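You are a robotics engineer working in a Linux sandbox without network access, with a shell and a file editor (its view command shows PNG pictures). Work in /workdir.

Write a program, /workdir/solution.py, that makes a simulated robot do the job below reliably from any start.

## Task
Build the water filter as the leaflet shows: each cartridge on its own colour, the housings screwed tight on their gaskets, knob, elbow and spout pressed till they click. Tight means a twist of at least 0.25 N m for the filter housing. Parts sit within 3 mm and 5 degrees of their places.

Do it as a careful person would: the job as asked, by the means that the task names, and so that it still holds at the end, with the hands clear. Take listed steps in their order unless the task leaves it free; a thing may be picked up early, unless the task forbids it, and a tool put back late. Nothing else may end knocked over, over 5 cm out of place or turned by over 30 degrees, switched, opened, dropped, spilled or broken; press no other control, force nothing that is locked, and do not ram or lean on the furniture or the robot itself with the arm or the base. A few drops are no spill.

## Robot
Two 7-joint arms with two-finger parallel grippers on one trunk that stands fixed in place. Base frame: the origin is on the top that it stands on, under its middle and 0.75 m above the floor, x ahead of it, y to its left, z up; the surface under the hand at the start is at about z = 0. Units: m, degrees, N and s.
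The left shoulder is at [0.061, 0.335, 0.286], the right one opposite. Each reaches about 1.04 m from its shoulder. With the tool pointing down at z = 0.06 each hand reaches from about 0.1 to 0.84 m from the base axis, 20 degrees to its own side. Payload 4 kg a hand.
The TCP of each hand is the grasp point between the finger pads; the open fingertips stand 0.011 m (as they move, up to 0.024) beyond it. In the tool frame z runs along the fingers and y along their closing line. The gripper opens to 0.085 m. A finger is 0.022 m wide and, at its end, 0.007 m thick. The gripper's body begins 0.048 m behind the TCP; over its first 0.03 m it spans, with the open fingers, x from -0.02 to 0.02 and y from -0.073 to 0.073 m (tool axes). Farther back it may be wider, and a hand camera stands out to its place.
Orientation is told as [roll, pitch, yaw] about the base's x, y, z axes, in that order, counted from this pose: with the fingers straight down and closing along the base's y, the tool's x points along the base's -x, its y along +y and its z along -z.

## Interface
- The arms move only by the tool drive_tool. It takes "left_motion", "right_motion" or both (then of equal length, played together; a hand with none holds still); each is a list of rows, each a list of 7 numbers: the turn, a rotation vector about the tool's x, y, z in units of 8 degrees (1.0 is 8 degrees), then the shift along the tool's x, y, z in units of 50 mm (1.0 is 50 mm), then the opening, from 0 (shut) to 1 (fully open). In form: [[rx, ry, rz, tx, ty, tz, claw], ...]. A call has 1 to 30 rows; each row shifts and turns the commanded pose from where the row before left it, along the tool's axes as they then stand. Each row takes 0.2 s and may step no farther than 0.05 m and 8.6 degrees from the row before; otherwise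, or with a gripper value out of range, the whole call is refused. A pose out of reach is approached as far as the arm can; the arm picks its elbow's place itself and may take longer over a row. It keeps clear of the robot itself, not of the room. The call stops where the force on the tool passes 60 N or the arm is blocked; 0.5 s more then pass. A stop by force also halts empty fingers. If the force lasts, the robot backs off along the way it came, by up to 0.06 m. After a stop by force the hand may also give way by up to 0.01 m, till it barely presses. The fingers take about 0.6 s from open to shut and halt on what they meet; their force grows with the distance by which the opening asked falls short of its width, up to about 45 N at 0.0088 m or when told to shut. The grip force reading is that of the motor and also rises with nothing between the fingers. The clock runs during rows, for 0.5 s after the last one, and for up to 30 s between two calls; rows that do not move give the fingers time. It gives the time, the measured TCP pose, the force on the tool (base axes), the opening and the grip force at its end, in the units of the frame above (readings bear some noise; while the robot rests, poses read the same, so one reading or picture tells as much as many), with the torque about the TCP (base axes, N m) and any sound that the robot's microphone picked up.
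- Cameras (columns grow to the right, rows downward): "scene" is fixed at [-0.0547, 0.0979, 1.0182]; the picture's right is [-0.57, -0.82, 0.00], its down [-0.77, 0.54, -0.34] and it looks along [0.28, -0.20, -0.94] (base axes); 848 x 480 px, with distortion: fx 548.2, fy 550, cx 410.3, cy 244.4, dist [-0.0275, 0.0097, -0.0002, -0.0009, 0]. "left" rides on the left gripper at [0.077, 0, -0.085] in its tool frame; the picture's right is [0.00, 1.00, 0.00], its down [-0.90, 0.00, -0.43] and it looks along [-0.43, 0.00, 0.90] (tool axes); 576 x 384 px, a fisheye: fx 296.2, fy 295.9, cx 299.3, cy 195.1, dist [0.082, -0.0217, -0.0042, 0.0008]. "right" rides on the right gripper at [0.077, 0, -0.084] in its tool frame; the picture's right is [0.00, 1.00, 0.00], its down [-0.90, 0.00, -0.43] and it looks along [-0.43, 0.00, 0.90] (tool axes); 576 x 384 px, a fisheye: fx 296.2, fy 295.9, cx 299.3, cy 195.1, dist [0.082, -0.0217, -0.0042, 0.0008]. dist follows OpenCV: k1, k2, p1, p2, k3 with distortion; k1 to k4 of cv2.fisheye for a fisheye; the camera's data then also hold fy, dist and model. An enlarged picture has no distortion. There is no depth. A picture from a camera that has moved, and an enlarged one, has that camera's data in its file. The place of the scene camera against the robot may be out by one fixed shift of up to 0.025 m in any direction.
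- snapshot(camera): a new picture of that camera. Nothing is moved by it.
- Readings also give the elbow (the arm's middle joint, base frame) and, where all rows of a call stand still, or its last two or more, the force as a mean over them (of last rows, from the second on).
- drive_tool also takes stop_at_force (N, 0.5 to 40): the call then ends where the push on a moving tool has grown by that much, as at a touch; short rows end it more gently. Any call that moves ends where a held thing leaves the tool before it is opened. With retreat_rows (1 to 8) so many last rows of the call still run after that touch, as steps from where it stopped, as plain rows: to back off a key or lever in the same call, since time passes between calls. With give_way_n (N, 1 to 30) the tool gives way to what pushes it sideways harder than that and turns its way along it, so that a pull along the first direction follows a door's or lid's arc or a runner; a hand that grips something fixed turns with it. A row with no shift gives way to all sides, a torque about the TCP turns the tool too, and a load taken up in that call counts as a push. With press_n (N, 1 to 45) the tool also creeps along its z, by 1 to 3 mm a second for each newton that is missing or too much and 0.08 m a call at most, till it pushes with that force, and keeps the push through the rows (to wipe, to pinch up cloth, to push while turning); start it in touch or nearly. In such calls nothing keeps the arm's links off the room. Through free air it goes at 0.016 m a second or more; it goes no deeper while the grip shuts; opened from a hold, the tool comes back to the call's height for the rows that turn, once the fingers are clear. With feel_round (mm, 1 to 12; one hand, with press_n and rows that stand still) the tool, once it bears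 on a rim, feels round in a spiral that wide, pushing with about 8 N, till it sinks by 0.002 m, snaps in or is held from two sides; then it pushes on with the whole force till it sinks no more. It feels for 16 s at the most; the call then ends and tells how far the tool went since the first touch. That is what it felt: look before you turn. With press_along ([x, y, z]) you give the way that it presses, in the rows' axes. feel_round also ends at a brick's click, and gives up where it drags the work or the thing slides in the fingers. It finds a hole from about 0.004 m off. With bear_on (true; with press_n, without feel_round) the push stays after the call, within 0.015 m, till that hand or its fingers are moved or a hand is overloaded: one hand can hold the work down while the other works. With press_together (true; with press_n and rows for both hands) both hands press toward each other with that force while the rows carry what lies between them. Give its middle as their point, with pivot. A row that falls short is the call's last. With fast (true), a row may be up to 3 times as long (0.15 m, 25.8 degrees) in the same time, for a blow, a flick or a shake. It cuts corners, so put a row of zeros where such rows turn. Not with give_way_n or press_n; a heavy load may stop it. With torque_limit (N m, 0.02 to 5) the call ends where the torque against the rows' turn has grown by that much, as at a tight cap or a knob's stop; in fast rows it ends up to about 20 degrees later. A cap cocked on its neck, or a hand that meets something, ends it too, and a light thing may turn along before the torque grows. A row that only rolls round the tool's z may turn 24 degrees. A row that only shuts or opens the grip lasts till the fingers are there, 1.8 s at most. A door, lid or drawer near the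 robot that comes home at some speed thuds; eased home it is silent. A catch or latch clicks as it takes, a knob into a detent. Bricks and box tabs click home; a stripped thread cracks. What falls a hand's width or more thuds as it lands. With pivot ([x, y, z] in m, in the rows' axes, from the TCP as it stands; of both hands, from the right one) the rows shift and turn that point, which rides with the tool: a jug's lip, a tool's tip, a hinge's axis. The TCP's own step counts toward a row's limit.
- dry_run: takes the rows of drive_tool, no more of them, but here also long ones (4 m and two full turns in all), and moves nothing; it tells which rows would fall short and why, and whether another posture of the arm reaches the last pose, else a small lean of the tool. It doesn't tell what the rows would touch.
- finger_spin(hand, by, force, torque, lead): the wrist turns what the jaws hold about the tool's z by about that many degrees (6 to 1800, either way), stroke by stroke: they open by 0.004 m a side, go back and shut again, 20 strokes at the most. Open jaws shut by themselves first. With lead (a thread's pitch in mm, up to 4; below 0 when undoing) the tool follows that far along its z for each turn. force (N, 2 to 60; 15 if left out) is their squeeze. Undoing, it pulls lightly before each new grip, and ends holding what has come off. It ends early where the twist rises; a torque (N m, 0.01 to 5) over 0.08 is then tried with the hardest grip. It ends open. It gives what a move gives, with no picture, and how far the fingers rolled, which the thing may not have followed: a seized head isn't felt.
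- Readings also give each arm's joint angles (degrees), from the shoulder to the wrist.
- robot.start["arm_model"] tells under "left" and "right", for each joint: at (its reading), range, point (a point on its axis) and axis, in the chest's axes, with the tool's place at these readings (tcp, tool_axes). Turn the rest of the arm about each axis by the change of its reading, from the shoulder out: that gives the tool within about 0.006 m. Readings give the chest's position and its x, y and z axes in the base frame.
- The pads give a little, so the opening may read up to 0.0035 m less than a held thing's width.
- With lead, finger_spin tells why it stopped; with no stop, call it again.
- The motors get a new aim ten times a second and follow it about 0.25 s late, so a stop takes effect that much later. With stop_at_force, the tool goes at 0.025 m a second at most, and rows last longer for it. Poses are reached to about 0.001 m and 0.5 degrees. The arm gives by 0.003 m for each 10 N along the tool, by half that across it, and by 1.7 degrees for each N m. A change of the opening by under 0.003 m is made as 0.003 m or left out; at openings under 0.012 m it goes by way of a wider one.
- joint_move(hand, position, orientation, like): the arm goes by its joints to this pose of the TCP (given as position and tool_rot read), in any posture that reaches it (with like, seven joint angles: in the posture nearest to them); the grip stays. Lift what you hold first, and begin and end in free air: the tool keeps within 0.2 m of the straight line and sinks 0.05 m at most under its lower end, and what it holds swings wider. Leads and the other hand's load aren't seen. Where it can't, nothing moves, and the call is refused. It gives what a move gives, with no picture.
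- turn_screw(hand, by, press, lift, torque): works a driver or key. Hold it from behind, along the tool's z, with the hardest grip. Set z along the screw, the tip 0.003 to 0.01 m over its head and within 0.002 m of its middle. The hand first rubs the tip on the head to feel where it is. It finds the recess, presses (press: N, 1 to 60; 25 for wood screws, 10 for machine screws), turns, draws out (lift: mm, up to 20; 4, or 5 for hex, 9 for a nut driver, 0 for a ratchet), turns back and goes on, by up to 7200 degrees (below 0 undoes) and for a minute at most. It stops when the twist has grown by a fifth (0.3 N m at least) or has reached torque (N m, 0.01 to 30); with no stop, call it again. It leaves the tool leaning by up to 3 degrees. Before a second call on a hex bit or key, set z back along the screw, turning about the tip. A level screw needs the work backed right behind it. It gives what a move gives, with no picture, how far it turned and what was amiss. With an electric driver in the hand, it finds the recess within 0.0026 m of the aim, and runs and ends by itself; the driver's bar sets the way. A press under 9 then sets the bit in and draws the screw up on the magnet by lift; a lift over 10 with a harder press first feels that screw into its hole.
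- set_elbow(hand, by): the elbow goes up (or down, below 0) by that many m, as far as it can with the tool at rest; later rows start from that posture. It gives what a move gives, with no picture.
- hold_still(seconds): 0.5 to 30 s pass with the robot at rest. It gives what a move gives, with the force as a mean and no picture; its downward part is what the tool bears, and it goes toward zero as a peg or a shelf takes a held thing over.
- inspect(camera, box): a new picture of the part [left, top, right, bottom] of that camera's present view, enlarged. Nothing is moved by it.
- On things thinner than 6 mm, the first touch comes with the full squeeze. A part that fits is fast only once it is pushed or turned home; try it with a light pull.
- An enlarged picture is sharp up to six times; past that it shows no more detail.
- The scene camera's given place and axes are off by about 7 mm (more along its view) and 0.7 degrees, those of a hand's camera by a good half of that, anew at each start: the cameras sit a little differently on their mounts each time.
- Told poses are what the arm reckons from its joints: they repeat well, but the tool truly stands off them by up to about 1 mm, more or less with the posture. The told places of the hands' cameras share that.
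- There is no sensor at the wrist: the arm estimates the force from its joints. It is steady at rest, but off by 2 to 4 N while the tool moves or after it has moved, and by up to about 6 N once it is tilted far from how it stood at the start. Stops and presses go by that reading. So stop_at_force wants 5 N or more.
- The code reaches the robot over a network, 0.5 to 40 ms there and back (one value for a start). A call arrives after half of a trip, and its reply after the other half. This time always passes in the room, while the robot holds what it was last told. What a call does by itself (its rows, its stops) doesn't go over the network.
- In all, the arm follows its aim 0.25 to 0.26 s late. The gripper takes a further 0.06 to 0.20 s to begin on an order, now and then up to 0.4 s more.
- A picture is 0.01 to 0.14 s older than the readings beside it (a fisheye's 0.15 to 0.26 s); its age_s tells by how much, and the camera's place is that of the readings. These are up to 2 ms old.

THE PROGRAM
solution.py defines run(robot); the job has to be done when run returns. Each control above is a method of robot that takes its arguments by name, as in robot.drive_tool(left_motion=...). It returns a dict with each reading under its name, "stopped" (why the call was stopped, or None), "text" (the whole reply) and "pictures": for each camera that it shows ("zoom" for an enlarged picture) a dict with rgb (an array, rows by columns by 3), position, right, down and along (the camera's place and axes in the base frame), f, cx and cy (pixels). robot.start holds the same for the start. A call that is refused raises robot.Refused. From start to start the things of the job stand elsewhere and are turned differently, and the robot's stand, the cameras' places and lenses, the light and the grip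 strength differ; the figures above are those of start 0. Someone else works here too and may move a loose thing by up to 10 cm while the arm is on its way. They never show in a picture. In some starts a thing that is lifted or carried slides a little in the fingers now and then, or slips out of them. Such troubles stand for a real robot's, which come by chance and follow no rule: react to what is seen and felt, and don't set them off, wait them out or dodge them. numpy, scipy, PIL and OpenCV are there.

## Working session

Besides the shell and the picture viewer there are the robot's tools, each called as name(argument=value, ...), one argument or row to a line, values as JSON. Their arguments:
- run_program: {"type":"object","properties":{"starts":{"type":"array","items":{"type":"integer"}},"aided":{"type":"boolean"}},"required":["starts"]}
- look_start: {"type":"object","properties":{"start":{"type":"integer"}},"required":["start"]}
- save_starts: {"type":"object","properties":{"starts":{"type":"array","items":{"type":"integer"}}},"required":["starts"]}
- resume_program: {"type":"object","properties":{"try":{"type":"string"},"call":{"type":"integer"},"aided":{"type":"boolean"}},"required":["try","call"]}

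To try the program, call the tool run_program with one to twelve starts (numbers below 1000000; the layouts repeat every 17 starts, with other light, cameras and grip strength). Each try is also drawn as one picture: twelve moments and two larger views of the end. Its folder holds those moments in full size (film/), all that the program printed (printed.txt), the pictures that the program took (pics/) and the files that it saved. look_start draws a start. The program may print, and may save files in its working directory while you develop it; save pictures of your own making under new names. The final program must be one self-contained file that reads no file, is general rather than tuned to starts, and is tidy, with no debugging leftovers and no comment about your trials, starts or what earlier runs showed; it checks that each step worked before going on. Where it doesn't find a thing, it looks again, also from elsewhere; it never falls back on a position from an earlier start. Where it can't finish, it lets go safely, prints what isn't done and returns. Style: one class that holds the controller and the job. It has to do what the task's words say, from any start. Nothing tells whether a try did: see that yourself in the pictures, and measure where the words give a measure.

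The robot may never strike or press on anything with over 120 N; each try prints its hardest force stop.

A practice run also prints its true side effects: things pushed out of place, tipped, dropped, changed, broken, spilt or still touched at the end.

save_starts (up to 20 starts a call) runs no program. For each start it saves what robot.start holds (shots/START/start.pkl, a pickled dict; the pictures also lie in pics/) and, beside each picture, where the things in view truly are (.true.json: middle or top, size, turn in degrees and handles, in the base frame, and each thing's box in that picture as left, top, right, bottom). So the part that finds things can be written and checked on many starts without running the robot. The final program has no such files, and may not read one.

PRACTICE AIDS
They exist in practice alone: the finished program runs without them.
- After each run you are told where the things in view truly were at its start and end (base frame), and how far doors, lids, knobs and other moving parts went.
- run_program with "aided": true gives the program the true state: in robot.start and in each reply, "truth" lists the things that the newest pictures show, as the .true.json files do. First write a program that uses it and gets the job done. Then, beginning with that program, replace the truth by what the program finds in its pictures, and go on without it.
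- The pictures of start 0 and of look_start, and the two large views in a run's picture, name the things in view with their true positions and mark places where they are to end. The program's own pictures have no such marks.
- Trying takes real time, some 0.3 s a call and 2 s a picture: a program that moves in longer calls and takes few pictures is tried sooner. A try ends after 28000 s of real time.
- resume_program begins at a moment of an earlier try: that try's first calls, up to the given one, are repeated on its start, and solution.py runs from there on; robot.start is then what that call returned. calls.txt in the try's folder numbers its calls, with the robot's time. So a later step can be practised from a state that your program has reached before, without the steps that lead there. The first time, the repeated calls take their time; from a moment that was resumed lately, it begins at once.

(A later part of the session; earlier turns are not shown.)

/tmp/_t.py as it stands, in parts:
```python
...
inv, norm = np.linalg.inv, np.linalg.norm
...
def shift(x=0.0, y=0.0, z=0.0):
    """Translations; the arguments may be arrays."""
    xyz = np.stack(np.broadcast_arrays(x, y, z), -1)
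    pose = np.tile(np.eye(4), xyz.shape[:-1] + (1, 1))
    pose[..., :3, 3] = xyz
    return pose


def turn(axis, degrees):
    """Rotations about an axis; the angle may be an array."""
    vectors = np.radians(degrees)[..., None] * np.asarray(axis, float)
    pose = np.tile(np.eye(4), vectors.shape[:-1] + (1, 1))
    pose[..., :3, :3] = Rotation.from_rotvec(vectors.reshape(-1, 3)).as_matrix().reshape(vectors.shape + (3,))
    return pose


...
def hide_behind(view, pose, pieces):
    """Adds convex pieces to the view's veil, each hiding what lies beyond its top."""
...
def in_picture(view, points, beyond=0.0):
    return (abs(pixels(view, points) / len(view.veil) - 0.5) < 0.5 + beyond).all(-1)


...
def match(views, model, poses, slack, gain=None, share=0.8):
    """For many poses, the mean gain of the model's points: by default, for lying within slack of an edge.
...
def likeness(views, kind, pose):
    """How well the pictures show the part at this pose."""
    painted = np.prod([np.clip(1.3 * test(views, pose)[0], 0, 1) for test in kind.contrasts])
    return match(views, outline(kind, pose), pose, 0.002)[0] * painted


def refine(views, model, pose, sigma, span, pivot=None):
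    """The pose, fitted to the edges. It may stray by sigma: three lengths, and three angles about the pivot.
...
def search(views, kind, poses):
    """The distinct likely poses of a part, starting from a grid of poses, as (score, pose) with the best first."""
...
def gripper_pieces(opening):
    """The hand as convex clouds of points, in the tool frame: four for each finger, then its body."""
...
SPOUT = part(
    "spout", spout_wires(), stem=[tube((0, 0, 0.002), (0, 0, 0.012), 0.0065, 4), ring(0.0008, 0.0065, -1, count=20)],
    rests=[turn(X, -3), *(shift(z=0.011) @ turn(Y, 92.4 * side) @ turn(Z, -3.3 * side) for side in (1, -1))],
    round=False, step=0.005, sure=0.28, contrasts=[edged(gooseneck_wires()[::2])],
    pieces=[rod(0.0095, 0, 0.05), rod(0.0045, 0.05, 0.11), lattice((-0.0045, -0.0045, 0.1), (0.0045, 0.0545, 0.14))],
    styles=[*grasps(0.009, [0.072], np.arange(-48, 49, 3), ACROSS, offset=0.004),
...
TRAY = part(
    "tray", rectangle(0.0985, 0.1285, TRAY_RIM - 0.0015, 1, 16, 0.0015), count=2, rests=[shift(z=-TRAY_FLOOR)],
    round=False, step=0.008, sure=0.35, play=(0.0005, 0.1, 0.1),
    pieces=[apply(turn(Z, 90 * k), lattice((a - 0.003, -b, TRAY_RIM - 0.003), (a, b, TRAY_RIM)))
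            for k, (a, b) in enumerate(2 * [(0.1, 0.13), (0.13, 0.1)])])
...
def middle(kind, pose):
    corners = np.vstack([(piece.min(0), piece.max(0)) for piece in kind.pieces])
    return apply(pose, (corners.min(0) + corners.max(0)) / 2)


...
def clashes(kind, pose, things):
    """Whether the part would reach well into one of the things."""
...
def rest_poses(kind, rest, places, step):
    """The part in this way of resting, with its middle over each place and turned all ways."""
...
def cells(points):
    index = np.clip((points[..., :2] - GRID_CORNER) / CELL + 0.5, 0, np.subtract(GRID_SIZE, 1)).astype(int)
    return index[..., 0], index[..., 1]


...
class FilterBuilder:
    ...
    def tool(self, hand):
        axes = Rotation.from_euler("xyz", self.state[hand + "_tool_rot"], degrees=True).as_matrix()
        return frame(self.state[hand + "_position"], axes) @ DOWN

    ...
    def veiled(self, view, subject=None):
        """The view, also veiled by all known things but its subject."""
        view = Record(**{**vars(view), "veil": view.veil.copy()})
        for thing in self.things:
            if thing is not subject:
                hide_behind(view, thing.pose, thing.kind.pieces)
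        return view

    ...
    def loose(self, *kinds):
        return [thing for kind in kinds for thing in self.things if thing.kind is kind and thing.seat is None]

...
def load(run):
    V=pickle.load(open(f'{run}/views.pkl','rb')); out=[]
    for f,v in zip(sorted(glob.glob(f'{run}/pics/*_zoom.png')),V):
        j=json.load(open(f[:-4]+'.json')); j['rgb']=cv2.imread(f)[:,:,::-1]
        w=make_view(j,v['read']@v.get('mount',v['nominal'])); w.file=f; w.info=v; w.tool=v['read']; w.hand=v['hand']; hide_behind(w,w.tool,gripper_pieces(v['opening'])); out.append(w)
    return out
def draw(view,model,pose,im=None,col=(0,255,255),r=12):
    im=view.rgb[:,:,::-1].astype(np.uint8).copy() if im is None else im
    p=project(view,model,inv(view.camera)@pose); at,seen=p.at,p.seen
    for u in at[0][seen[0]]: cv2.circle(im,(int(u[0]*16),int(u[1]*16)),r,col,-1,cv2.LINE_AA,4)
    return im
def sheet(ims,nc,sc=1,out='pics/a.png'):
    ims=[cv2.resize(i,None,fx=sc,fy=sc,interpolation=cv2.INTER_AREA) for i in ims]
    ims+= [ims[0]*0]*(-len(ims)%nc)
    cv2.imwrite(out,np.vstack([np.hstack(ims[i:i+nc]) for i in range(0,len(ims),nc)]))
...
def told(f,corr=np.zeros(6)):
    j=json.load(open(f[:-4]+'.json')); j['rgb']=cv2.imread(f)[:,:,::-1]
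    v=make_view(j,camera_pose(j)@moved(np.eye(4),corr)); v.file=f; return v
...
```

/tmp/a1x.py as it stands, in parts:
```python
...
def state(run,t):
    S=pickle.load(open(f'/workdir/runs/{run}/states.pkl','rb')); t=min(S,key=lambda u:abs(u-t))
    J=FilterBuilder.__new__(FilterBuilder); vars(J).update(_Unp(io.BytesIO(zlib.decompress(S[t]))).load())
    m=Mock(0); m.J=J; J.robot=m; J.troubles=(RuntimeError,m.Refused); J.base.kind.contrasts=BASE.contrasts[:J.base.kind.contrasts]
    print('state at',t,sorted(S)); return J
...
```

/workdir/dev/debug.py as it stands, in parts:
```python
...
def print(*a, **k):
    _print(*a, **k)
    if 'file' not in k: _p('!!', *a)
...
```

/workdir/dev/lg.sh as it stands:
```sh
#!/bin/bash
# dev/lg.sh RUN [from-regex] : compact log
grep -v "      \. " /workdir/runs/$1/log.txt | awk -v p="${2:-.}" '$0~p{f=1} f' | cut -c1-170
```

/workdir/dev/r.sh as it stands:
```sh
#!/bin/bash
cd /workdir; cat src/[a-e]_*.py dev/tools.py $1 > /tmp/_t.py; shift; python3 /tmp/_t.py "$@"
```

View /workdir/pics/a.png

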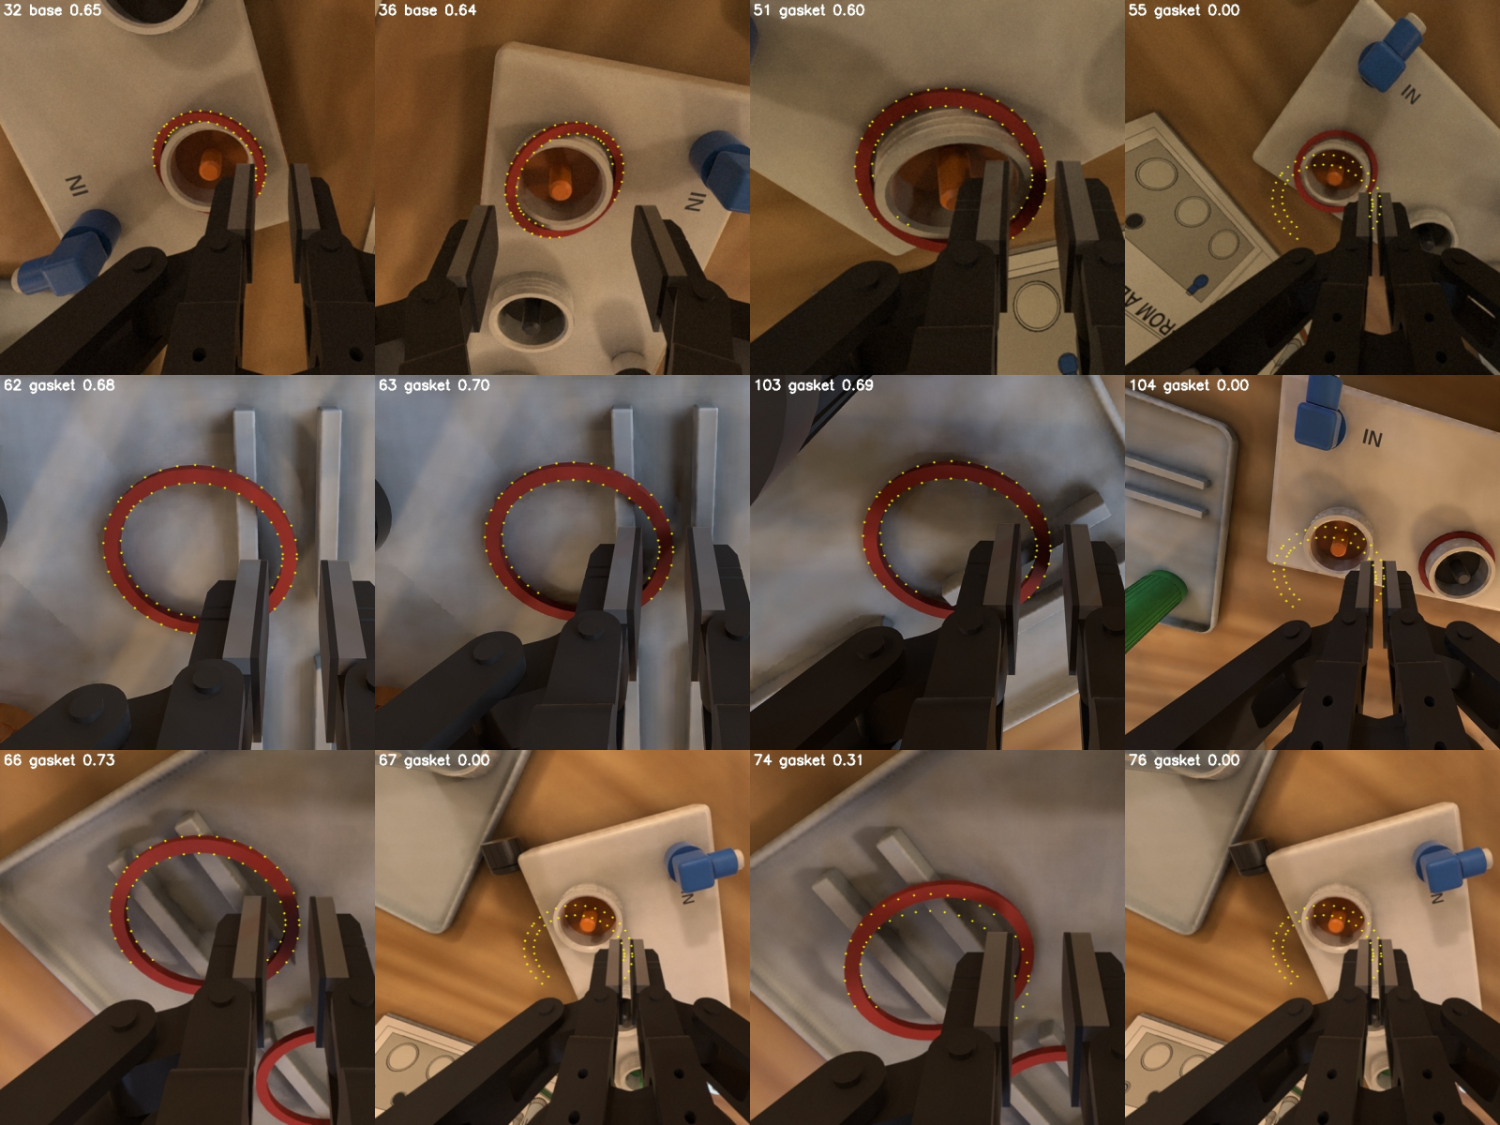

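```bash
cd /workdir && awk '$1>917 && $1<934' runs/040_start106/log.txt | cut -c1-190; echo; awk '$1>1136 && $1<1144' runs/040_start106/log.txt | cut -c1-190; echo; awk '$1>572 && $1<583' runs/040_start98/log.txt | cut -c1-190; awk '$1>660 && $1<669' runs/040_start98/log.txt | cut -c1-190;  awk '$1>741 && $1<749' runs/040_start98/log.txt | cut -c1-190; echo;  awk '$1>315 && $1<363' runs/040_start100/log.txt | grep -v "\. j" | cut -c1-170
```

```text
 917.6    follow gasket #65 0.68 True d (0.2 0.9 0.9|0.2 0.2 0.0)
 919.2       . d l 1 [326.1, 34.2, 54.0] F [0.5, 0.5, 2.2] T -0.15 w 0.0125 q [-1, 71] 
 919.2       . settled (-0.4 -0.3 0.3|-0.1 -0.2 0.4)
 920.5       . d l 4 [325.3, 33.6, 36.6] F [0.0, 0.9, 2.7] T -0.08 w 0.0125 q [-1, 71] 8 
 921.5    follow gasket #66 0.73 True d (-0.3 -0.1 0.3|0.1 -0.0 -0.0)
 921.5       . settled (0.2 -0.1 -0.5|0.0 -0.1 -0.1)
 923.6       . d l 3 [325.6, 33.4, 36.4] F [-0.7, 1.6, 7.3] T -0.1 w 0.0125 q [-1, 70] 6 
 924.9       . d l 3 [325.7, 33.8, 35.3] F [-1.2, 0.6, 3.6] T -0.1 w 0.0035 q [-1, 71] row 3 (left hand): the held thing left the tool; the commanded pose is now the measured one
 926.6       . d l 6 [326.0, 34.3, 65.6] F [-0.3, 0.0, -0.4] T -0.18 w 0.0041 q [-2, 71] 20 
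 926.6   insert
 928.1       . d l 3 [325.3, 34.0, 140.3] F [-0.7, 0.2, 1.6] T -0.07 w 0.0041 q [-3, 71] 
 931.3       . j l 0 [287.8, -265.8, 139.5] F [-0.2, -1.1, 2.6] T -0.29 w 0.0041 q [-2, 76] 
 932.2       . d l 2 [289.0, -265.4, 103.7] F [-0.7, 0.7, 3.3] T -0.01 w 0.0041 q [-2, 76] 
 933.2    load #67 0.00 False d (0.0 0.0 0.0|0.0 0.0 0.0)
 933.2 !! gasket: the gasket doesn't show in the hand
 933.2   find_base

1136.1       . d l 4 [330.1, 13.6, 37.6] F [-1.6, 0.9, 2.6] T -0.07 w 0.0136 q [0, 11] 8 
1137.1    follow gasket #84 0.38 True d (-0.2 -0.2 -0.1|-0.5 0.3 -0.0)
1138.7       . d l 1 [329.1, 13.8, 38.3] F [0.6, 0.5, 3.0] T -0.15 w 0.0136 q [0, 11] 
1138.7       . settled (-0.3 0.2 -0.4|0.2 0.3 0.0)
1139.8       . d l 3 [329.2, 13.5, 36.5] F [0.0, -0.7, 3.8] T -0.21 w 0.0136 q [0, 11] 6 
1141.1       . d l 3 [329.2, 13.6, 36.4] F [-0.8, -0.1, 3.0] T -0.22 w 0.0032 q [0, 11] 
1142.8       . d l 6 [328.4, 14.3, 65.9] F [-0.3, 0.1, 0.4] T -0.18 w 0.0032 q [0, 11] 20 
1142.8   insert

 572.5    follow gasket #62 0.68 True d (-0.1 -0.5 -1.2|0.2 0.1 0.0)
 573.9       . d r 1 [345.5, 221.0, 56.4] F [-0.3, 1.0, 0.8] T -0.04 w 0.0129 q [-1, 24] 
 574.6       . d r 1 [343.8, 220.9, 56.7] F [-0.8, 1.2, 0.2] T -0.05 w 0.0129 q [-1, 24] 
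 575.4       . d r 1 [344.5, 222.0, 56.9] F [-0.1, 0.3, -1.0] T -0.02 w 0.0129 q [-1, 24] 
 575.4       . settled (0.5 -0.1 0.0|0.2 0.3 0.4)
 577.3       . d r 5 [344.3, 221.6, 37.6] F [-1.4, -0.4, 2.2] T 0.07 w 0.0129 q [-1, 24] 8 row 5 (right hand): touch
 578.0       . d r 1 [344.4, 221.8, 37.5] F [-0.1, -0.7, 5.6] T 0.14 w 0.0129 q [-1, 24] 8 
 579.1    follow gasket #63 0.70 True d (-0.4 -0.3 -0.4|0.1 0.1 0.0)
 580.8       . d r 1 [344.6, 221.6, 37.5] F [-2.5, -2.2, 11.6] T -0.02 w 0.0129 q [-2, 24] 
 581.5       . d r 1 [344.6, 221.6, 37.4] F [-3.6, -4.6, 17.9] T 0.03 w 0.0132 q [-2, 24] 
 582.2       . d r 1 [344.5, 221.6, 37.3] F [-3.1, -5.2, 21.4] T -0.02 w 0.0132 q [-1, 24] 
 582.2 !! gasket: the right hand falls short
 582.2   find_base
 660.9    follow gasket #69 0.70 True d (0.1 -0.2 0.0|0.1 0.1 0.0)
 662.6       . d r 1 [338.7, 237.1, 37.3] F [-2.0, -1.1, 7.0] T 0.13 w 0.0132 q [1, 65] 
 663.4       . d r 1 [338.8, 237.4, 37.2] F [-2.4, -1.1, 10.7] T 0.09 w 0.0132 q [1, 65] 
 664.1       . d r 1 [338.6, 237.0, 37.3] F [-1.6, -1.8, 12.5] T 0.11 w 0.0132 q [1, 65] 
 664.1       . settled (0.1 0.2 -1.9|-0.4 0.1 0.0)
 665.2       . d r 3 [338.7, 237.0, 37.3] F [-2.2, -3.3, 16.8] T 0.09 w 0.0132 q [1, 65] 6 
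 666.5       . d r 3 [339.6, 239.1, 36.2] F [-1.2, -1.1, 12.9] T 0.11 w 0.0036 q [1, 65] 
 667.6       . d r 7 [338.7, 236.6, 41.8] F [-1.2, 1.3, 0.0] T -0.08 w 0.0025 q [1, 65] 20 row 4 (right hand): the held thing left the tool; the commanded pose is now the measured one
 667.6    forget gasket [0.3219 0.2226 0.016 ]
 741.1    follow gasket #81 0.69 True d (0.3 -0.1 -0.2|0.1 -0.1 -0.0)
 742.8       . d r 1 [340.8, 238.4, 37.3] F [-1.6, -1.1, 7.0] T 0.11 w 0.0137 q [-1, 63] 
 743.5       . d r 1 [340.8, 238.5, 37.3] F [-2.0, -1.7, 8.9] T 0.1 w 0.0137 q [-1, 63] 
 744.2       . d r 1 [341.0, 238.8, 37.3] F [-3.4, -2.5, 11.4] T 0.08 w 0.0137 q [-1, 63] 
 744.2       . settled (0.4 0.7 -1.8|-0.0 0.2 0.1)
 745.4       . d r 3 [340.9, 238.8, 37.2] F [-2.7, -3.0, 14.0] T 0.11 w 0.0137 q [0, 63] 6 
 746.7       . d r 3 [341.9, 240.2, 37.1] F [-1.7, -0.5, 13.4] T 0.0 w 0.0 q [0, 63] 
 748.3       . d r 3 [341.9, 240.5, 37.4] F [-1.2, 2.6, 0.4] T 0.01 w 0.0129 q [-1, 63] 
 748.3    forget gasket [0.3236 0.2255 0.0088]
 748.3 !! gasket: the fingers missed it
 748.3   find_base

 315.2    load #27 0.48 True d (-5.4 -0.2 -1.2|2.5 -8.9 0.0)
 315.2    follow base #28 0.68 True d (-0.6 -0.8 0.1|0.0 0.0 0.1)
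 317.6       . d r 2 [353.2, -258.6, 103.1] F [-1.0, 1.0, 0.8] T 0.02 w 0.0041 q [-11, 105] 
 318.3       . d r 1 [354.0, -259.6, 104.4] F [-1.9, 1.5, 0.5] T -0.07 w 0.0041 q [-11, 105] 
 319.1       . d r 1 [353.9, -258.3, 104.0] F [-0.9, 1.8, 0.4] T -0.06 w 0.0041 q [-11, 105] 
 319.1       . settled (0.5 0.2 0.0|0.1 0.3 0.4)
 320.8       . d r 6 [353.3, -258.6, 76.8] F [-0.8, 0.9, 0.8] T -0.2 w 0.0041 q [-12, 105] 8 
 321.8    load #29 0.48 True d (-0.5 -0.2 0.4|-1.0 -0.2 -0.3)
 321.8    follow base #30 0.59 True d (-0.0 0.5 -0.1|0.0 -0.0 -0.0)
 323.9       . d r 1 [355.0, -258.5, 77.0] F [-1.2, 2.5, 0.4] T -0.16 w 0.0041 q [-11, 105] 
 324.6       . d r 1 [354.0, -257.5, 76.7] F [-0.7, 1.1, 0.6] T -0.11 w 0.0041 q [-11, 105] 
 324.6       . settled (0.5 -0.2 0.3|0.1 0.3 0.1)
 325.7       . d r 3 [351.3, -259.0, 74.0] F [-1.1, 3.1, 1.7] T -0.13 w 0.0041 q [-15, 108] 
 326.6       . d r 2 [351.2, -259.1, 72.7] F [-1.3, 1.0, 4.2] T -0.1 w 0.0041 q [-15, 108] 
 327.5       . d r 2 [351.9, -258.9, 72.1] F [-3.2, -0.7, 6.3] T -0.01 w 0.0041 q [-15, 109] 
 329.3       . d r 3 [351.7, -259.0, 72.4] F [-0.9, 0.5, 0.9] T -0.05 w 0.0127 q [-15, 109] 
 330.4       . d r 3 [353.1, -258.0, 100.5] F [-1.6, 1.6, 0.3] T -0.19 w 0.0127 q [-16, 108] 
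 331.4    follow base #31 0.55 True d (0.1 0.0 -0.0|0.0 -0.0 0.0)
 331.4    examine #32 0.65 (-0.5 1.1 38.9|-17.7 -3.7 -0.4) lean 18.1 False
 331.4   strip_down
 333.6       . d r 1 [352.6, -258.0, 121.1] F [-1.0, 1.8, -0.8] T -0.21 w 0.0127 q [-16, 107] 
 344.8       . d r 2 [329.1, -265.1, 86.3] F [-1.7, 0.9, 1.0] T -0.13 w 0.0127 q [2, -66] 
 346.3       . d r 3 [329.1, -265.0, 86.4] F [-0.7, 1.5, 1.3] T -0.04 w 0.0509 q [2, -67] 
 347.3    follow base #33 0.64 True d (-0.2 0.1 -0.1|-0.1 -0.0 -0.0)
 347.3    examine #34 0.62 (-0.0 0.9 39.3|-17.6 -3.3 0.9) lean 18.0 False
 349.5       . d r 1 [329.1, -265.2, 72.4] F [-1.5, 1.2, -0.3] T -0.06 w 0.0509 q [2, -66] 
 350.2       . d r 1 [329.2, -264.8, 73.5] F [-1.3, 1.5, -0.4] T -0.03 w 0.0509 q [2, -66] 
 350.2       . settled (0.0 -0.2 -0.3|0.0 -0.2 0.1)
 352.4       . d r 21 [329.5, -264.7, 68.8] F [-1.4, 1.9, 1.6] T -0.09 w 0.0509 q [2, -66] 7 row 8 (right hand): touch
 353.3       . d r 2 [329.7, -264.6, 67.9] F [0.0, 2.3, 2.7] T -0.03 w 0.0511 q [2, -66] 
 354.2       . d r 2 [329.9, -264.4, 65.7] F [0.3, 2.2, 2.6] T 0.01 w 0.0511 q [2, -66] 
 355.1       . d r 2 [330.3, -264.7, 63.9] F [0.8, 2.4, 2.4] T -0.11 w 0.0511 q [2, -66] 
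 356.0       . d r 2 [330.0, -264.6, 62.4] F [1.1, 2.1, 1.8] T -0.09 w 0.0511 q [2, -66] 
 357.0       . d r 2 [329.9, -264.6, 60.8] F [1.1, 3.1, 0.9] T -0.06 w 0.0511 q [2, -66] 
 357.9       . d r 2 [330.2, -264.9, 59.0] F [0.2, 2.7, 0.9] T -0.09 w 0.0511 q [2, -66] 
 358.8       . d r 2 [329.7, -264.3, 56.5] F [0.3, 2.8, 1.0] T -0.12 w 0.0511 q [2, -66] 
 359.7       . d r 2 [329.8, -264.4, 55.4] F [0.4, 2.8, 1.9] T -0.09 w 0.0511 q [2, -66] 
 360.6       . d r 2 [329.9, -264.4, 53.5] F [0.6, 3.6, 1.5] T -0.08 w 0.0511 q [2, -66] 
 360.6    press low
 361.9       . d r 4 [328.1, -264.8, 93.1] F [-0.1, 2.1, 0.0] T -0.06 w 0.0509 q [3, -66] 
 362.9    follow base #35 0.66 True d (-0.1 -0.2 -0.1|-0.0 -0.0 -0.1)
 362.9    examine #36 0.64 (-0.1 2.7 40.1|-21.7 -4.1 1.1) lean 22.1 False
 362.9 !! gasket: the gasket doesn't sit right
 362.9   find_base
```

```bash
cd /workdir && python3 - <<'P'
import glob,re
tot=0;bad=0
for f in sorted(glob.glob('runs/0[234]*/log.txt')):
    L=[l for l in open(f) if '      . ' not in l]
    kind=None;last=None
    for i,l in enumerate(L):
        m=re.search(r'INSTALL (\w+)',l)
        if m: kind=m.group(1)
        if kind=='gasket' and l.strip().endswith('insert') and f>'runs/033': tot+=1
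        if 'strip_down' in l:
            ex=[x for x in L[i:i+8] if 'examine' in x]
            print(f[5:-8],l.split()[0],*[re.search(r'\(.*lean \S+',x).group(0) for x in ex[:2]],sep='  ')
print(tot)
P
```

```text
021_start3  231.4  (0.9 0.1 37.9|1.5 -1.2 0.0) lean 1.9  (1.4 0.6 30.2|-0.8 0.3 -0.0) lean 0.8
023_start34  260.7  (-0.5 0.2 32.7|-0.1 2.0 -0.0) lean 2.0  (-1.1 -0.3 29.6|0.7 -0.3 -0.0) lean 0.7
023_start34  432.7
023_start41  436.6  (-0.5 -1.2 37.6|-4.3 5.9 89.7) lean 6.6  (-0.6 -1.1 29.4|0.4 -0.0 0.0) lean 0.4
026_start59  358.6  (-0.3 -0.1 43.4|-1.8 2.5 -0.0) lean 3.1  (-0.2 -0.1 29.0|0.1 -0.0 0.0) lean 0.1
032_start70  343.6  (-0.0 -0.9 39.3|-2.3 0.2 -0.0) lean 2.3  (0.1 -0.9 30.3|-0.2 -0.1 -0.0) lean 0.2
032_start74  316.2  (0.1 1.1 29.5|-0.5 -0.3 -0.0) lean 0.6  (0.1 1.1 29.5|-0.3 -0.4 -0.0) lean 0.5
032_start84  281.6  (0.6 0.6 37.5|5.3 -3.9 -0.1) lean 6.6  (0.7 0.8 29.8|-0.4 -0.1 0.0) lean 0.4
033_start71  271.4  (0.5 -0.2 37.7|-1.0 -3.5 0.0) lean 3.7  (0.3 -0.0 34.0|-0.2 0.4 0.0) lean 0.5
033_start71  302.4  (0.5 0.1 34.2|0.2 0.3 -0.0) lean 0.4  (0.5 0.2 34.2|0.3 0.2 -0.0) lean 0.3
033_start71  340.6  (-0.1 0.2 33.9|0.1 0.6 -0.0) lean 0.6  (-0.1 0.1 33.6|0.0 0.8 -0.0) lean 0.8
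033_start76  379.0  (-1.0 -0.3 39.2|-4.6 3.5 -0.1) lean 5.8  (-0.7 -0.5 31.0|-0.2 -0.2 -0.0) lean 0.3
034_start71  287.3  (0.5 0.2 34.4|0.2 0.2 -0.0) lean 0.3  (0.6 0.1 34.2|-0.0 0.0 0.0) lean 0.1
034_start71  314.7  (0.5 0.1 34.3|0.3 0.2 -0.0) lean 0.4  (0.6 0.1 34.1|-0.0 0.1 -0.0) lean 0.1
035_start71  287.3  (0.6 0.1 34.2|0.3 0.2 0.0) lean 0.4  (0.6 0.2 29.5|-0.1 0.4 0.0) lean 0.4
037_start90  322.8  (-1.0 0.3 36.7|1.2 3.8 -0.1) lean 4.0  (-1.2 0.1 29.4|0.3 -0.3 0.0) lean 0.4
037_start91  333.2  (0.3 0.2 37.7|1.0 -2.9 -0.0) lean 3.1  (0.2 0.2 29.3|-0.7 -0.0 -0.0) lean 0.7
037_start96  299.8  (-0.1 1.3 36.5|7.0 -1.6 0.3) lean 7.2  (0.3 1.3 30.5|0.1 0.3 -0.0) lean 0.3
040_start100  331.4  (-0.0 0.9 39.3|-17.6 -3.3 0.9) lean 18.0  (-0.1 2.7 40.1|-21.7 -4.1 1.1) lean 22.1
040_start100  378.2  (-0.1 2.9 40.0|-21.7 -4.3 0.0) lean 22.1  (-0.1 2.9 40.1|-21.6 -4.1 0.7) lean 22.0
040_start100  418.5  (-0.1 2.9 40.2|-21.7 -4.1 0.7) lean 22.1  (-0.1 3.0 40.1|-22.1 -4.5 -0.4) lean 22.5
040_start105  418.7  (-1.1 -1.2 40.3|-7.1 -1.7 0.1) lean 7.3  (-0.2 -0.9 31.3|-0.5 0.0 -0.0) lean 0.5
040_start105  536.8  (1.3 -0.7 40.7|-0.0 -8.1 -0.1) lean 8.1  (1.5 -0.1 31.1|-0.1 0.0 -0.0) lean 0.1
040_start108  433.9  (0.4 -0.0 43.4|2.8 -4.9 0.5) lean 5.6  (0.2 0.4 29.2|-0.8 -0.4 0.0) lean 0.9
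040_start97  345.0  (-0.5 -0.8 43.1|-4.8 2.3 -0.0) lean 5.3  (-0.5 -0.8 30.3|0.2 0.1 -0.0) lean 0.3
040_start98  535.5  (0.1 -0.2 38.0|-13.6 -8.5 0.1) lean 16.0  (0.6 -1.0 30.1|-0.2 0.1 0.0) lean 0.3
130
```

```bash
cd /workdir && dev/lg.sh 040_start108 "INSTALL spout" | cut -c1-140; dev/lg.sh 040_start105 "INSTALL elbow" | head -14| cut -c1-140;  dev/lg.sh 040_start108 "INSTALL elbow" | awk '$1<260' | grep -v -E "find_base|follow base" | cut -c1-140; dev/lg.sh 040_start108 "INSTALL housing" | grep -v -E "find_base|follow base|follow tray|bare|load" | awk '$1<1200'| cut -c1-140
```

```text
1577.9 INSTALL spout
1577.9   plan spout right cost 7.5 tilt 44 w 0.009 [ 0.1793 -0.2396  0.0085] lean 92 
1589.1    follow spout #146 0.36 True d (-0.4 -0.0 -0.2|0.2 -0.3 -0.7)
1595.7    follow spout #147 0.44 True d (-0.5 -0.2 0.1|-0.2 -0.4 -0.2)
1601.0   insert
1614.5    load #148 0.32 True d (1.2 1.5 4.3|0.9 3.2 -2.2)
1614.5    follow base #149 0.48 True d (0.7 -0.0 0.2|0.0 -0.0 -0.2)
1619.3    load #150 0.32 True d (-0.1 -0.1 -0.0|0.3 -0.0 -0.2)
1619.3    follow base #151 0.40 True d (-0.2 -0.2 0.0|-0.0 0.0 0.0)
1640.0    press clicked
1646.5    follow base #152 0.69 True d (-0.3 0.3 0.1|0.0 -0.0 0.1)
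1646.5    examine #153 0.27 (0.6 -0.1 32.5|-0.2 -0.1 1.1) lean 0.3 True
1654.2 END cpu 195
  82.6 INSTALL elbow
  90.5   found housing [ 0.2529 -0.5429  0.0516] lean 0 0.60  pic 11
  90.5   found housing [ 0.2529 -0.3698  0.0522] lean 0 0.59  pic 11
  90.5   found housing [ 0.1624 -0.4738  0.0293] lean 90 0.38  pic 11
  90.5   found knob [ 0.3556 -0.3657  0.013 ] lean 0 0.83  pic 11
  90.5   found elbow [ 0.3552 -0.44    0.0218] lean 0 0.74  pic 11
  90.5   found spout [ 0.3559 -0.537   0.0716] lean 3 0.51  pic 11
  90.5   tray (305.5 -456.1 -0.6|-0.0 0.0 0.1)
 122.5   found gasket [0.3471 0.2389 0.0112] lean 0 0.75  pic 13
 122.5   found gasket [0.3473 0.0704 0.0119] lean 0 0.70  pic 13
 122.5   found gasket [0.3472 0.1546 0.0117] lean 0 0.69  pic 13
 122.5   found cartridge [0.2464 0.2395 0.043 ] lean 0 0.76 [ 0.1694 -0.1436  1.123 ] pic 13
 122.5   found cartridge [0.2464 0.1546 0.0443] lean 0 0.72 [ 0.6529 -1.0406  1.4003] pic 13
 122.5   found cartridge [0.2466 0.0701 0.0443] lean 0 0.64 [-0.6021 -0.7598  1.4492] pic 13
  79.2 INSTALL elbow
  86.8   found housing [ 0.2021 -0.4194  0.0534] lean 0 0.51  pic 11
  86.8   found housing [ 0.2465 -0.5506  0.0318] lean 90 0.54  pic 11
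  86.8   found knob [ 0.3047 -0.4156  0.0135] lean 0 0.71  pic 11
  86.8   found elbow [ 0.3046 -0.4891  0.0229] lean 0 0.75  pic 11
  86.8   found spout [ 0.4669 -0.4298  0.0726] lean 2 0.34  pic 11
  86.8   tray (254.8 -505.4 0.5|-0.0 0.0 -0.1)
 103.7   found housing [ 0.0678 -0.4483  0.0285] lean 90 0.52  pic 12
 124.0   found gasket [0.2891 0.1075 0.0118] lean 0 0.78  pic 13
 124.0   found gasket [0.295  0.1915 0.0118] lean 0 0.75  pic 13
 124.0   found gasket [0.2833 0.0237 0.012 ] lean 0 0.72  pic 13
 124.0   found cartridge [0.1947 0.1986 0.0439] lean 0 0.75 [ 0.113  -0.1678  1.2137] pic 13
 124.0   found cartridge [0.1833 0.0303 0.0442] lean 0 0.72 [-0.6635 -0.552   1.3027] pic 13
 124.0   found cartridge [0.1893 0.1145 0.0449] lean 0 0.71 [ 0.6516 -1.0019  1.395 ] pic 13
 124.0   tray (247.5 110.7 -0.4|0.0 0.0 -4.0)
 124.0   plan elbow right cost 1.5 tilt 8 w 0.018 [ 0.3046 -0.4891  0.0229] lean 0 
 140.4    follow elbow #2 0.58 True d (-0.1 0.1 0.0|-0.1 -0.2 0.3)
 145.8 !! elbow: the right hand met something
 155.2   plan elbow right cost 2.7 tilt 12 w 0.018 [ 0.3045 -0.489   0.0229] lean 0 
 168.3    follow elbow #4 0.58 True d (0.4 -0.3 0.0|0.1 -0.2 0.1)
 171.9    follow elbow #5 0.62 True d (-0.1 0.5 -0.0|0.0 0.0 0.9)
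 176.0   draw_out
 180.1    follow holder #6 0.00 False d (0.0 0.0 0.0|0.0 0.0 0.0)
 183.7 !! elbow: the right hand met something
 195.6   insert
 209.6    load #8 0.45 True d (-13.7 -0.7 -4.5|0.2 -23.1 0.3)
 215.4    load #10 0.41 True d (-0.1 -0.1 0.1|0.1 0.1 0.1)
 244.6    press firm
 248.1    examine #13 0.54 (-0.5 -1.2 31.5|-1.6 0.7 -1.6) lean 1.7 False
 248.1   push_home
 258.1    examine #15 0.41 (-0.5 -0.0 30.4|-0.0 1.0 0.6) lean 1.0 False
 622.5 INSTALL housing
 622.5   plan housing right cost 1.0 tilt 23 w 0.055 [ 0.2021 -0.4194  0.0534] lean 0 
 632.5    follow housing #78 0.57 True d (-1.5 1.2 0.2|-0.0 -0.2 0.0)
 637.9    follow housing #79 0.49 True d (0.3 -0.0 0.4|0.1 0.0 0.0)
 641.6   insert
 664.8    examine #85 0.56 (-0.1 -0.1 42.3|-0.1 0.2 0.0) lean 0.2 False
 664.8   screw
 671.4    follow housing #86 0.60 True d (0.1 -0.7 -0.9|0.1 0.1 0.0)
 676.0    follow housing #87 0.54 True d (-0.1 -0.0 0.3|0.1 -0.0 -0.0)
 807.2    examine #89 0.52 (0.4 -0.2 33.1|-0.1 -0.1 0.0) lean 0.1 True
 807.2 INSTALL housing
 807.2   plan housing right cost 4.4 tilt 34 w 0.055 [ 0.2465 -0.5506  0.0318] lean 90 
 822.8    follow housing #90 0.00 False d (0.0 0.0 0.0|0.0 0.0 0.0)
 822.8    forget housing [ 0.2465 -0.5506  0.0318]
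 822.8 !! housing: the housing isn't where it was
 847.3   found housing [ 0.1992 -0.5419  0.0321] lean 90 0.42  pic 72
 858.0    locate #95 0.51 True [ 0.1996 -0.5419  0.0315] lean 90 d (0.4 0.0 -0.6|-0.2 0.2 -0.1)
 858.0   plan housing right cost 4.6 tilt 42 w 0.055 [ 0.1996 -0.5419  0.0315] lean 90 
 872.1    follow housing #96 0.46 True d (-0.0 0.2 -0.3|-0.0 0.0 0.1)
 876.5    follow housing #97 0.46 True d (0.4 0.1 0.2|0.2 -0.3 0.0)
 880.2   insert
 918.7    examine #103 0.40 (-2.1 0.1 42.3|0.0 0.1 14.5) lean 0.1 False
 918.7   screw
 925.6    follow housing #104 0.60 True d (-0.2 -0.2 -1.1|0.1 0.2 0.0)
 930.2    follow housing #105 0.48 True d (-0.3 0.3 0.6|0.1 0.2 0.0)
1060.2    examine #107 0.62 (0.6 -0.1 32.7|-0.1 0.0 0.0) lean 0.1 True
1060.2 INSTALL housing
1072.6   plan housing right cost 8.7 tilt 37 w 0.055 [ 0.0678 -0.4483  0.0285] lean 90 via (454.6 -655.4 28.0|-35.2 84.9 35.2)
1082.3    follow housing #108 0.35 True d (0.3 1.2 -1.1|0.4 -0.1 0.3)
1088.9    follow housing #109 0.27 True d (-0.1 0.1 1.0|0.0 -0.0 0.4)
1093.4   set_down
1110.2   plan housing right cost 4.4 tilt 17 w 0.055 [ 0.4903 -0.6197  0.0324] lean 89 
1118.8    follow housing #111 0.64 True d (1.0 -2.5 -0.8|0.1 -0.2 -2.7)
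1124.4 !! housing: the right hand met something
1138.5   plan housing right cost 4.6 tilt 25 w 0.055 [ 0.4913 -0.6222  0.0316] lean 89 
1152.9    follow housing #113 0.00 False d (0.0 0.0 0.0|-0.0 -0.0 0.0)
1152.9    forget housing [ 0.4913 -0.6222  0.0316]
1152.9 !! housing: the housing isn't where it was
1177.5    forget spout [ 0.4669 -0.4298  0.0726]
1177.5   found housing [ 0.5153 -0.6284  0.0324] lean 89 0.46  pic 92
1186.8    locate #117 0.48 True [ 0.5153 -0.6283  0.0314] lean 90 d (-0.0 0.1 -1.1|0.1 -0.1 -0.1)
1186.8   found spout [ 0.5651 -0.6735  0.072 ] lean 3 0.48  pic 92
```

```bash
cd /workdir && for r in runs/040_* runs/037_*; do echo -n "$r "; grep -m1 "found spout" $r/log.txt | cut -c1-100; done; cat > /tmp/a1.py <<'P'
import contextlib
def picview(run,pic,J,hand='right'):
    fs=sorted(glob.glob(f'/workdir/runs/{run}/pics/*_zoom.png'),key=lambda f:int(os.path.basename(f).split('_')[0]))
    v=told(fs[pic-1]); 
    F=[q for q in pickle.load(open(f'/workdir/runs/{run}/fits.pkl','rb')) if norm(inv(q['tool'])@q['camera']-J.mounts[hand])<1e-4][0]
    nominal=inv(F['tool'])@told(fs[F['pic']-1]).camera
    v.tool=v.camera@inv(nominal); v.camera=v.tool@J.mounts[hand]; hide_behind(v,v.tool,gripper_pieces(.085)); return v
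P
cat /tmp/a1.py >> dev/sim.py; cat > /tmp/a1.py <<'P'
ims=[]
for r,c in (('108',(.305,-.586)),('103',(.305,-.586))):
    with contextlib.redirect_stdout(io.StringIO()): J=state('040_start'+r,150)
    v=picview('040_start'+r,11,J); s=J.loose(SPOUT)[0]; J.things=[t for t in J.things if t is not s and t.kind is not TRAY]
    shown=[J.veiled(v)]
    places=J.places((-.08,-.85),(.64,.55),.005); places=places[in_picture(v,places)&(J.ground[cells(places)]<.06)]
    R=search(shown,SPOUT,rest_poses(SPOUT,SPOUT.rests[0],places,.005))
    print(r,[(round(float(a),2),middle(SPOUT,p).round(3).tolist(),clashes(SPOUT,p,J.things)) for a,p in R[:6]])
    tp=shift(c[0],c[1]+.0225,.004)@turn(Z,180)@SPOUT.rests[0]; tp=shift(*(np.array([*c,.0725])-middle(SPOUT,tp)))@tp
    tp=refine(shown,SPOUT.wires,tp,(.003,.003,.001,.2,.2,3),.003)
    print('true',likeness(shown,SPOUT,tp),match(shown,SPOUT.wires,tp,.002),SPOUT.contrasts[0](shown,tp),likeness([v],SPOUT,tp))
    im=draw(v,SPOUT.wires,s.pose); ims.append(im); ims.append(v.rgb[:,:,::-1].astype(np.uint8).copy())
sheet(ims,2,1.1)
P
cat dev/sim.py /tmp/a1.py > /tmp/a1x.py; dev/r.sh /tmp/a1x.py
```

```text
runs/040_start100  105.5   found spout [ 0.255  -0.5845  0.072 ] lean 2 0.28  pic 12
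runs/040_start101   89.7   found spout [ 0.3543 -0.536   0.0721] lean 2 0.50  pic 11
runs/040_start102   89.3   found spout [ 0.3551 -0.4295  0.0725] lean 2 0.36  pic 11
runs/040_start103   90.2   found spout [ 0.3093 -0.5407  0.0722] lean 2 0.28  pic 11
runs/040_start104  108.8   found spout [ 0.3051 -0.5857  0.0733] lean 2 0.35  pic 12
runs/040_start105   90.5   found spout [ 0.3559 -0.537   0.0716] lean 3 0.51  pic 11
runs/040_start106   89.1   found spout [ 0.3543 -0.5864  0.0719] lean 2 0.38  pic 11
runs/040_start107   87.8   found spout [ 0.3662 -0.5242  0.0724] lean 3 0.42  pic 11
runs/040_start108   86.8   found spout [ 0.4669 -0.4298  0.0726] lean 2 0.34  pic 11
runs/040_start97   88.7   found spout [ 0.3547 -0.535   0.0724] lean 2 0.48  pic 11
runs/040_start98   90.9   found spout [ 0.355  -0.5347  0.0716] lean 2 0.44  pic 11
runs/040_start99   90.9   found spout [ 0.3148 -0.5749  0.0726] lean 3 0.31  pic 11
runs/037_start85   88.6   found spout [ 0.354  -0.4353  0.0723] lean 2 0.47  pic 11
runs/037_start86   91.7   found spout [ 0.3046 -0.5859  0.072 ] lean 3 0.31  pic 11
runs/037_start87   90.4   found spout [ 0.3043 -0.5859  0.0726] lean 2 0.29  pic 11
runs/037_start88   91.4   found spout [ 0.3547 -0.5356  0.0723] lean 2 0.48  pic 11
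runs/037_start89   92.6   found spout [ 0.3542 -0.5718  0.0727] lean 3 0.33  pic 11
runs/037_start90   89.1   found spout [ 0.3661 -0.5242  0.0725] lean 2 0.41  pic 11
runs/037_start91   90.5   found spout [ 0.4687 -0.4289  0.072 ] lean 2 0.39  pic 11
runs/037_start92   90.7   found spout [ 0.3558 -0.5323  0.0724] lean 2 0.44  pic 11
runs/037_start93   94.4   found spout [ 0.307  -0.5804  0.0722] lean 2 0.41  pic 11
runs/037_start94   89.4   found spout [ 0.3046 -0.4861  0.0722] lean 2 0.43  pic 11
runs/037_start95   93.1   found spout [ 0.355  -0.5353  0.0725] lean 2 0.53  pic 11
runs/037_start96   90.8   found spout [ 0.305  -0.5853  0.072 ] lean 3 0.37  pic 11
108 [(0.34, [0.462, -0.43, 0.073], False), (0.34, [0.304, -0.587, 0.073], False), (0.32, [0.468, -0.43, 0.073], False), (0.22, [0.228, -0.389, 0.073], True), (0.19, [0.244, -0.522, 0.073], True), (0.17, [0.274, -0.49, 0.073], True)]
true 0.3283728360613578 [0.4825] [0.5235] 0.3283728360613578
103 [(0.28, [0.31, -0.541, 0.072], False), (0.26, [0.305, -0.587, 0.072], False), (0.24, [0.356, -0.478, 0.072], False), (0.21, [0.357, -0.53, 0.072], False), (0.21, [0.336, -0.567, 0.072], False), (0.21, [0.328, -0.566, 0.072], False)]
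true 0.25646602903224347 [0.3927] [0.5023] 0.25646602903224347
```

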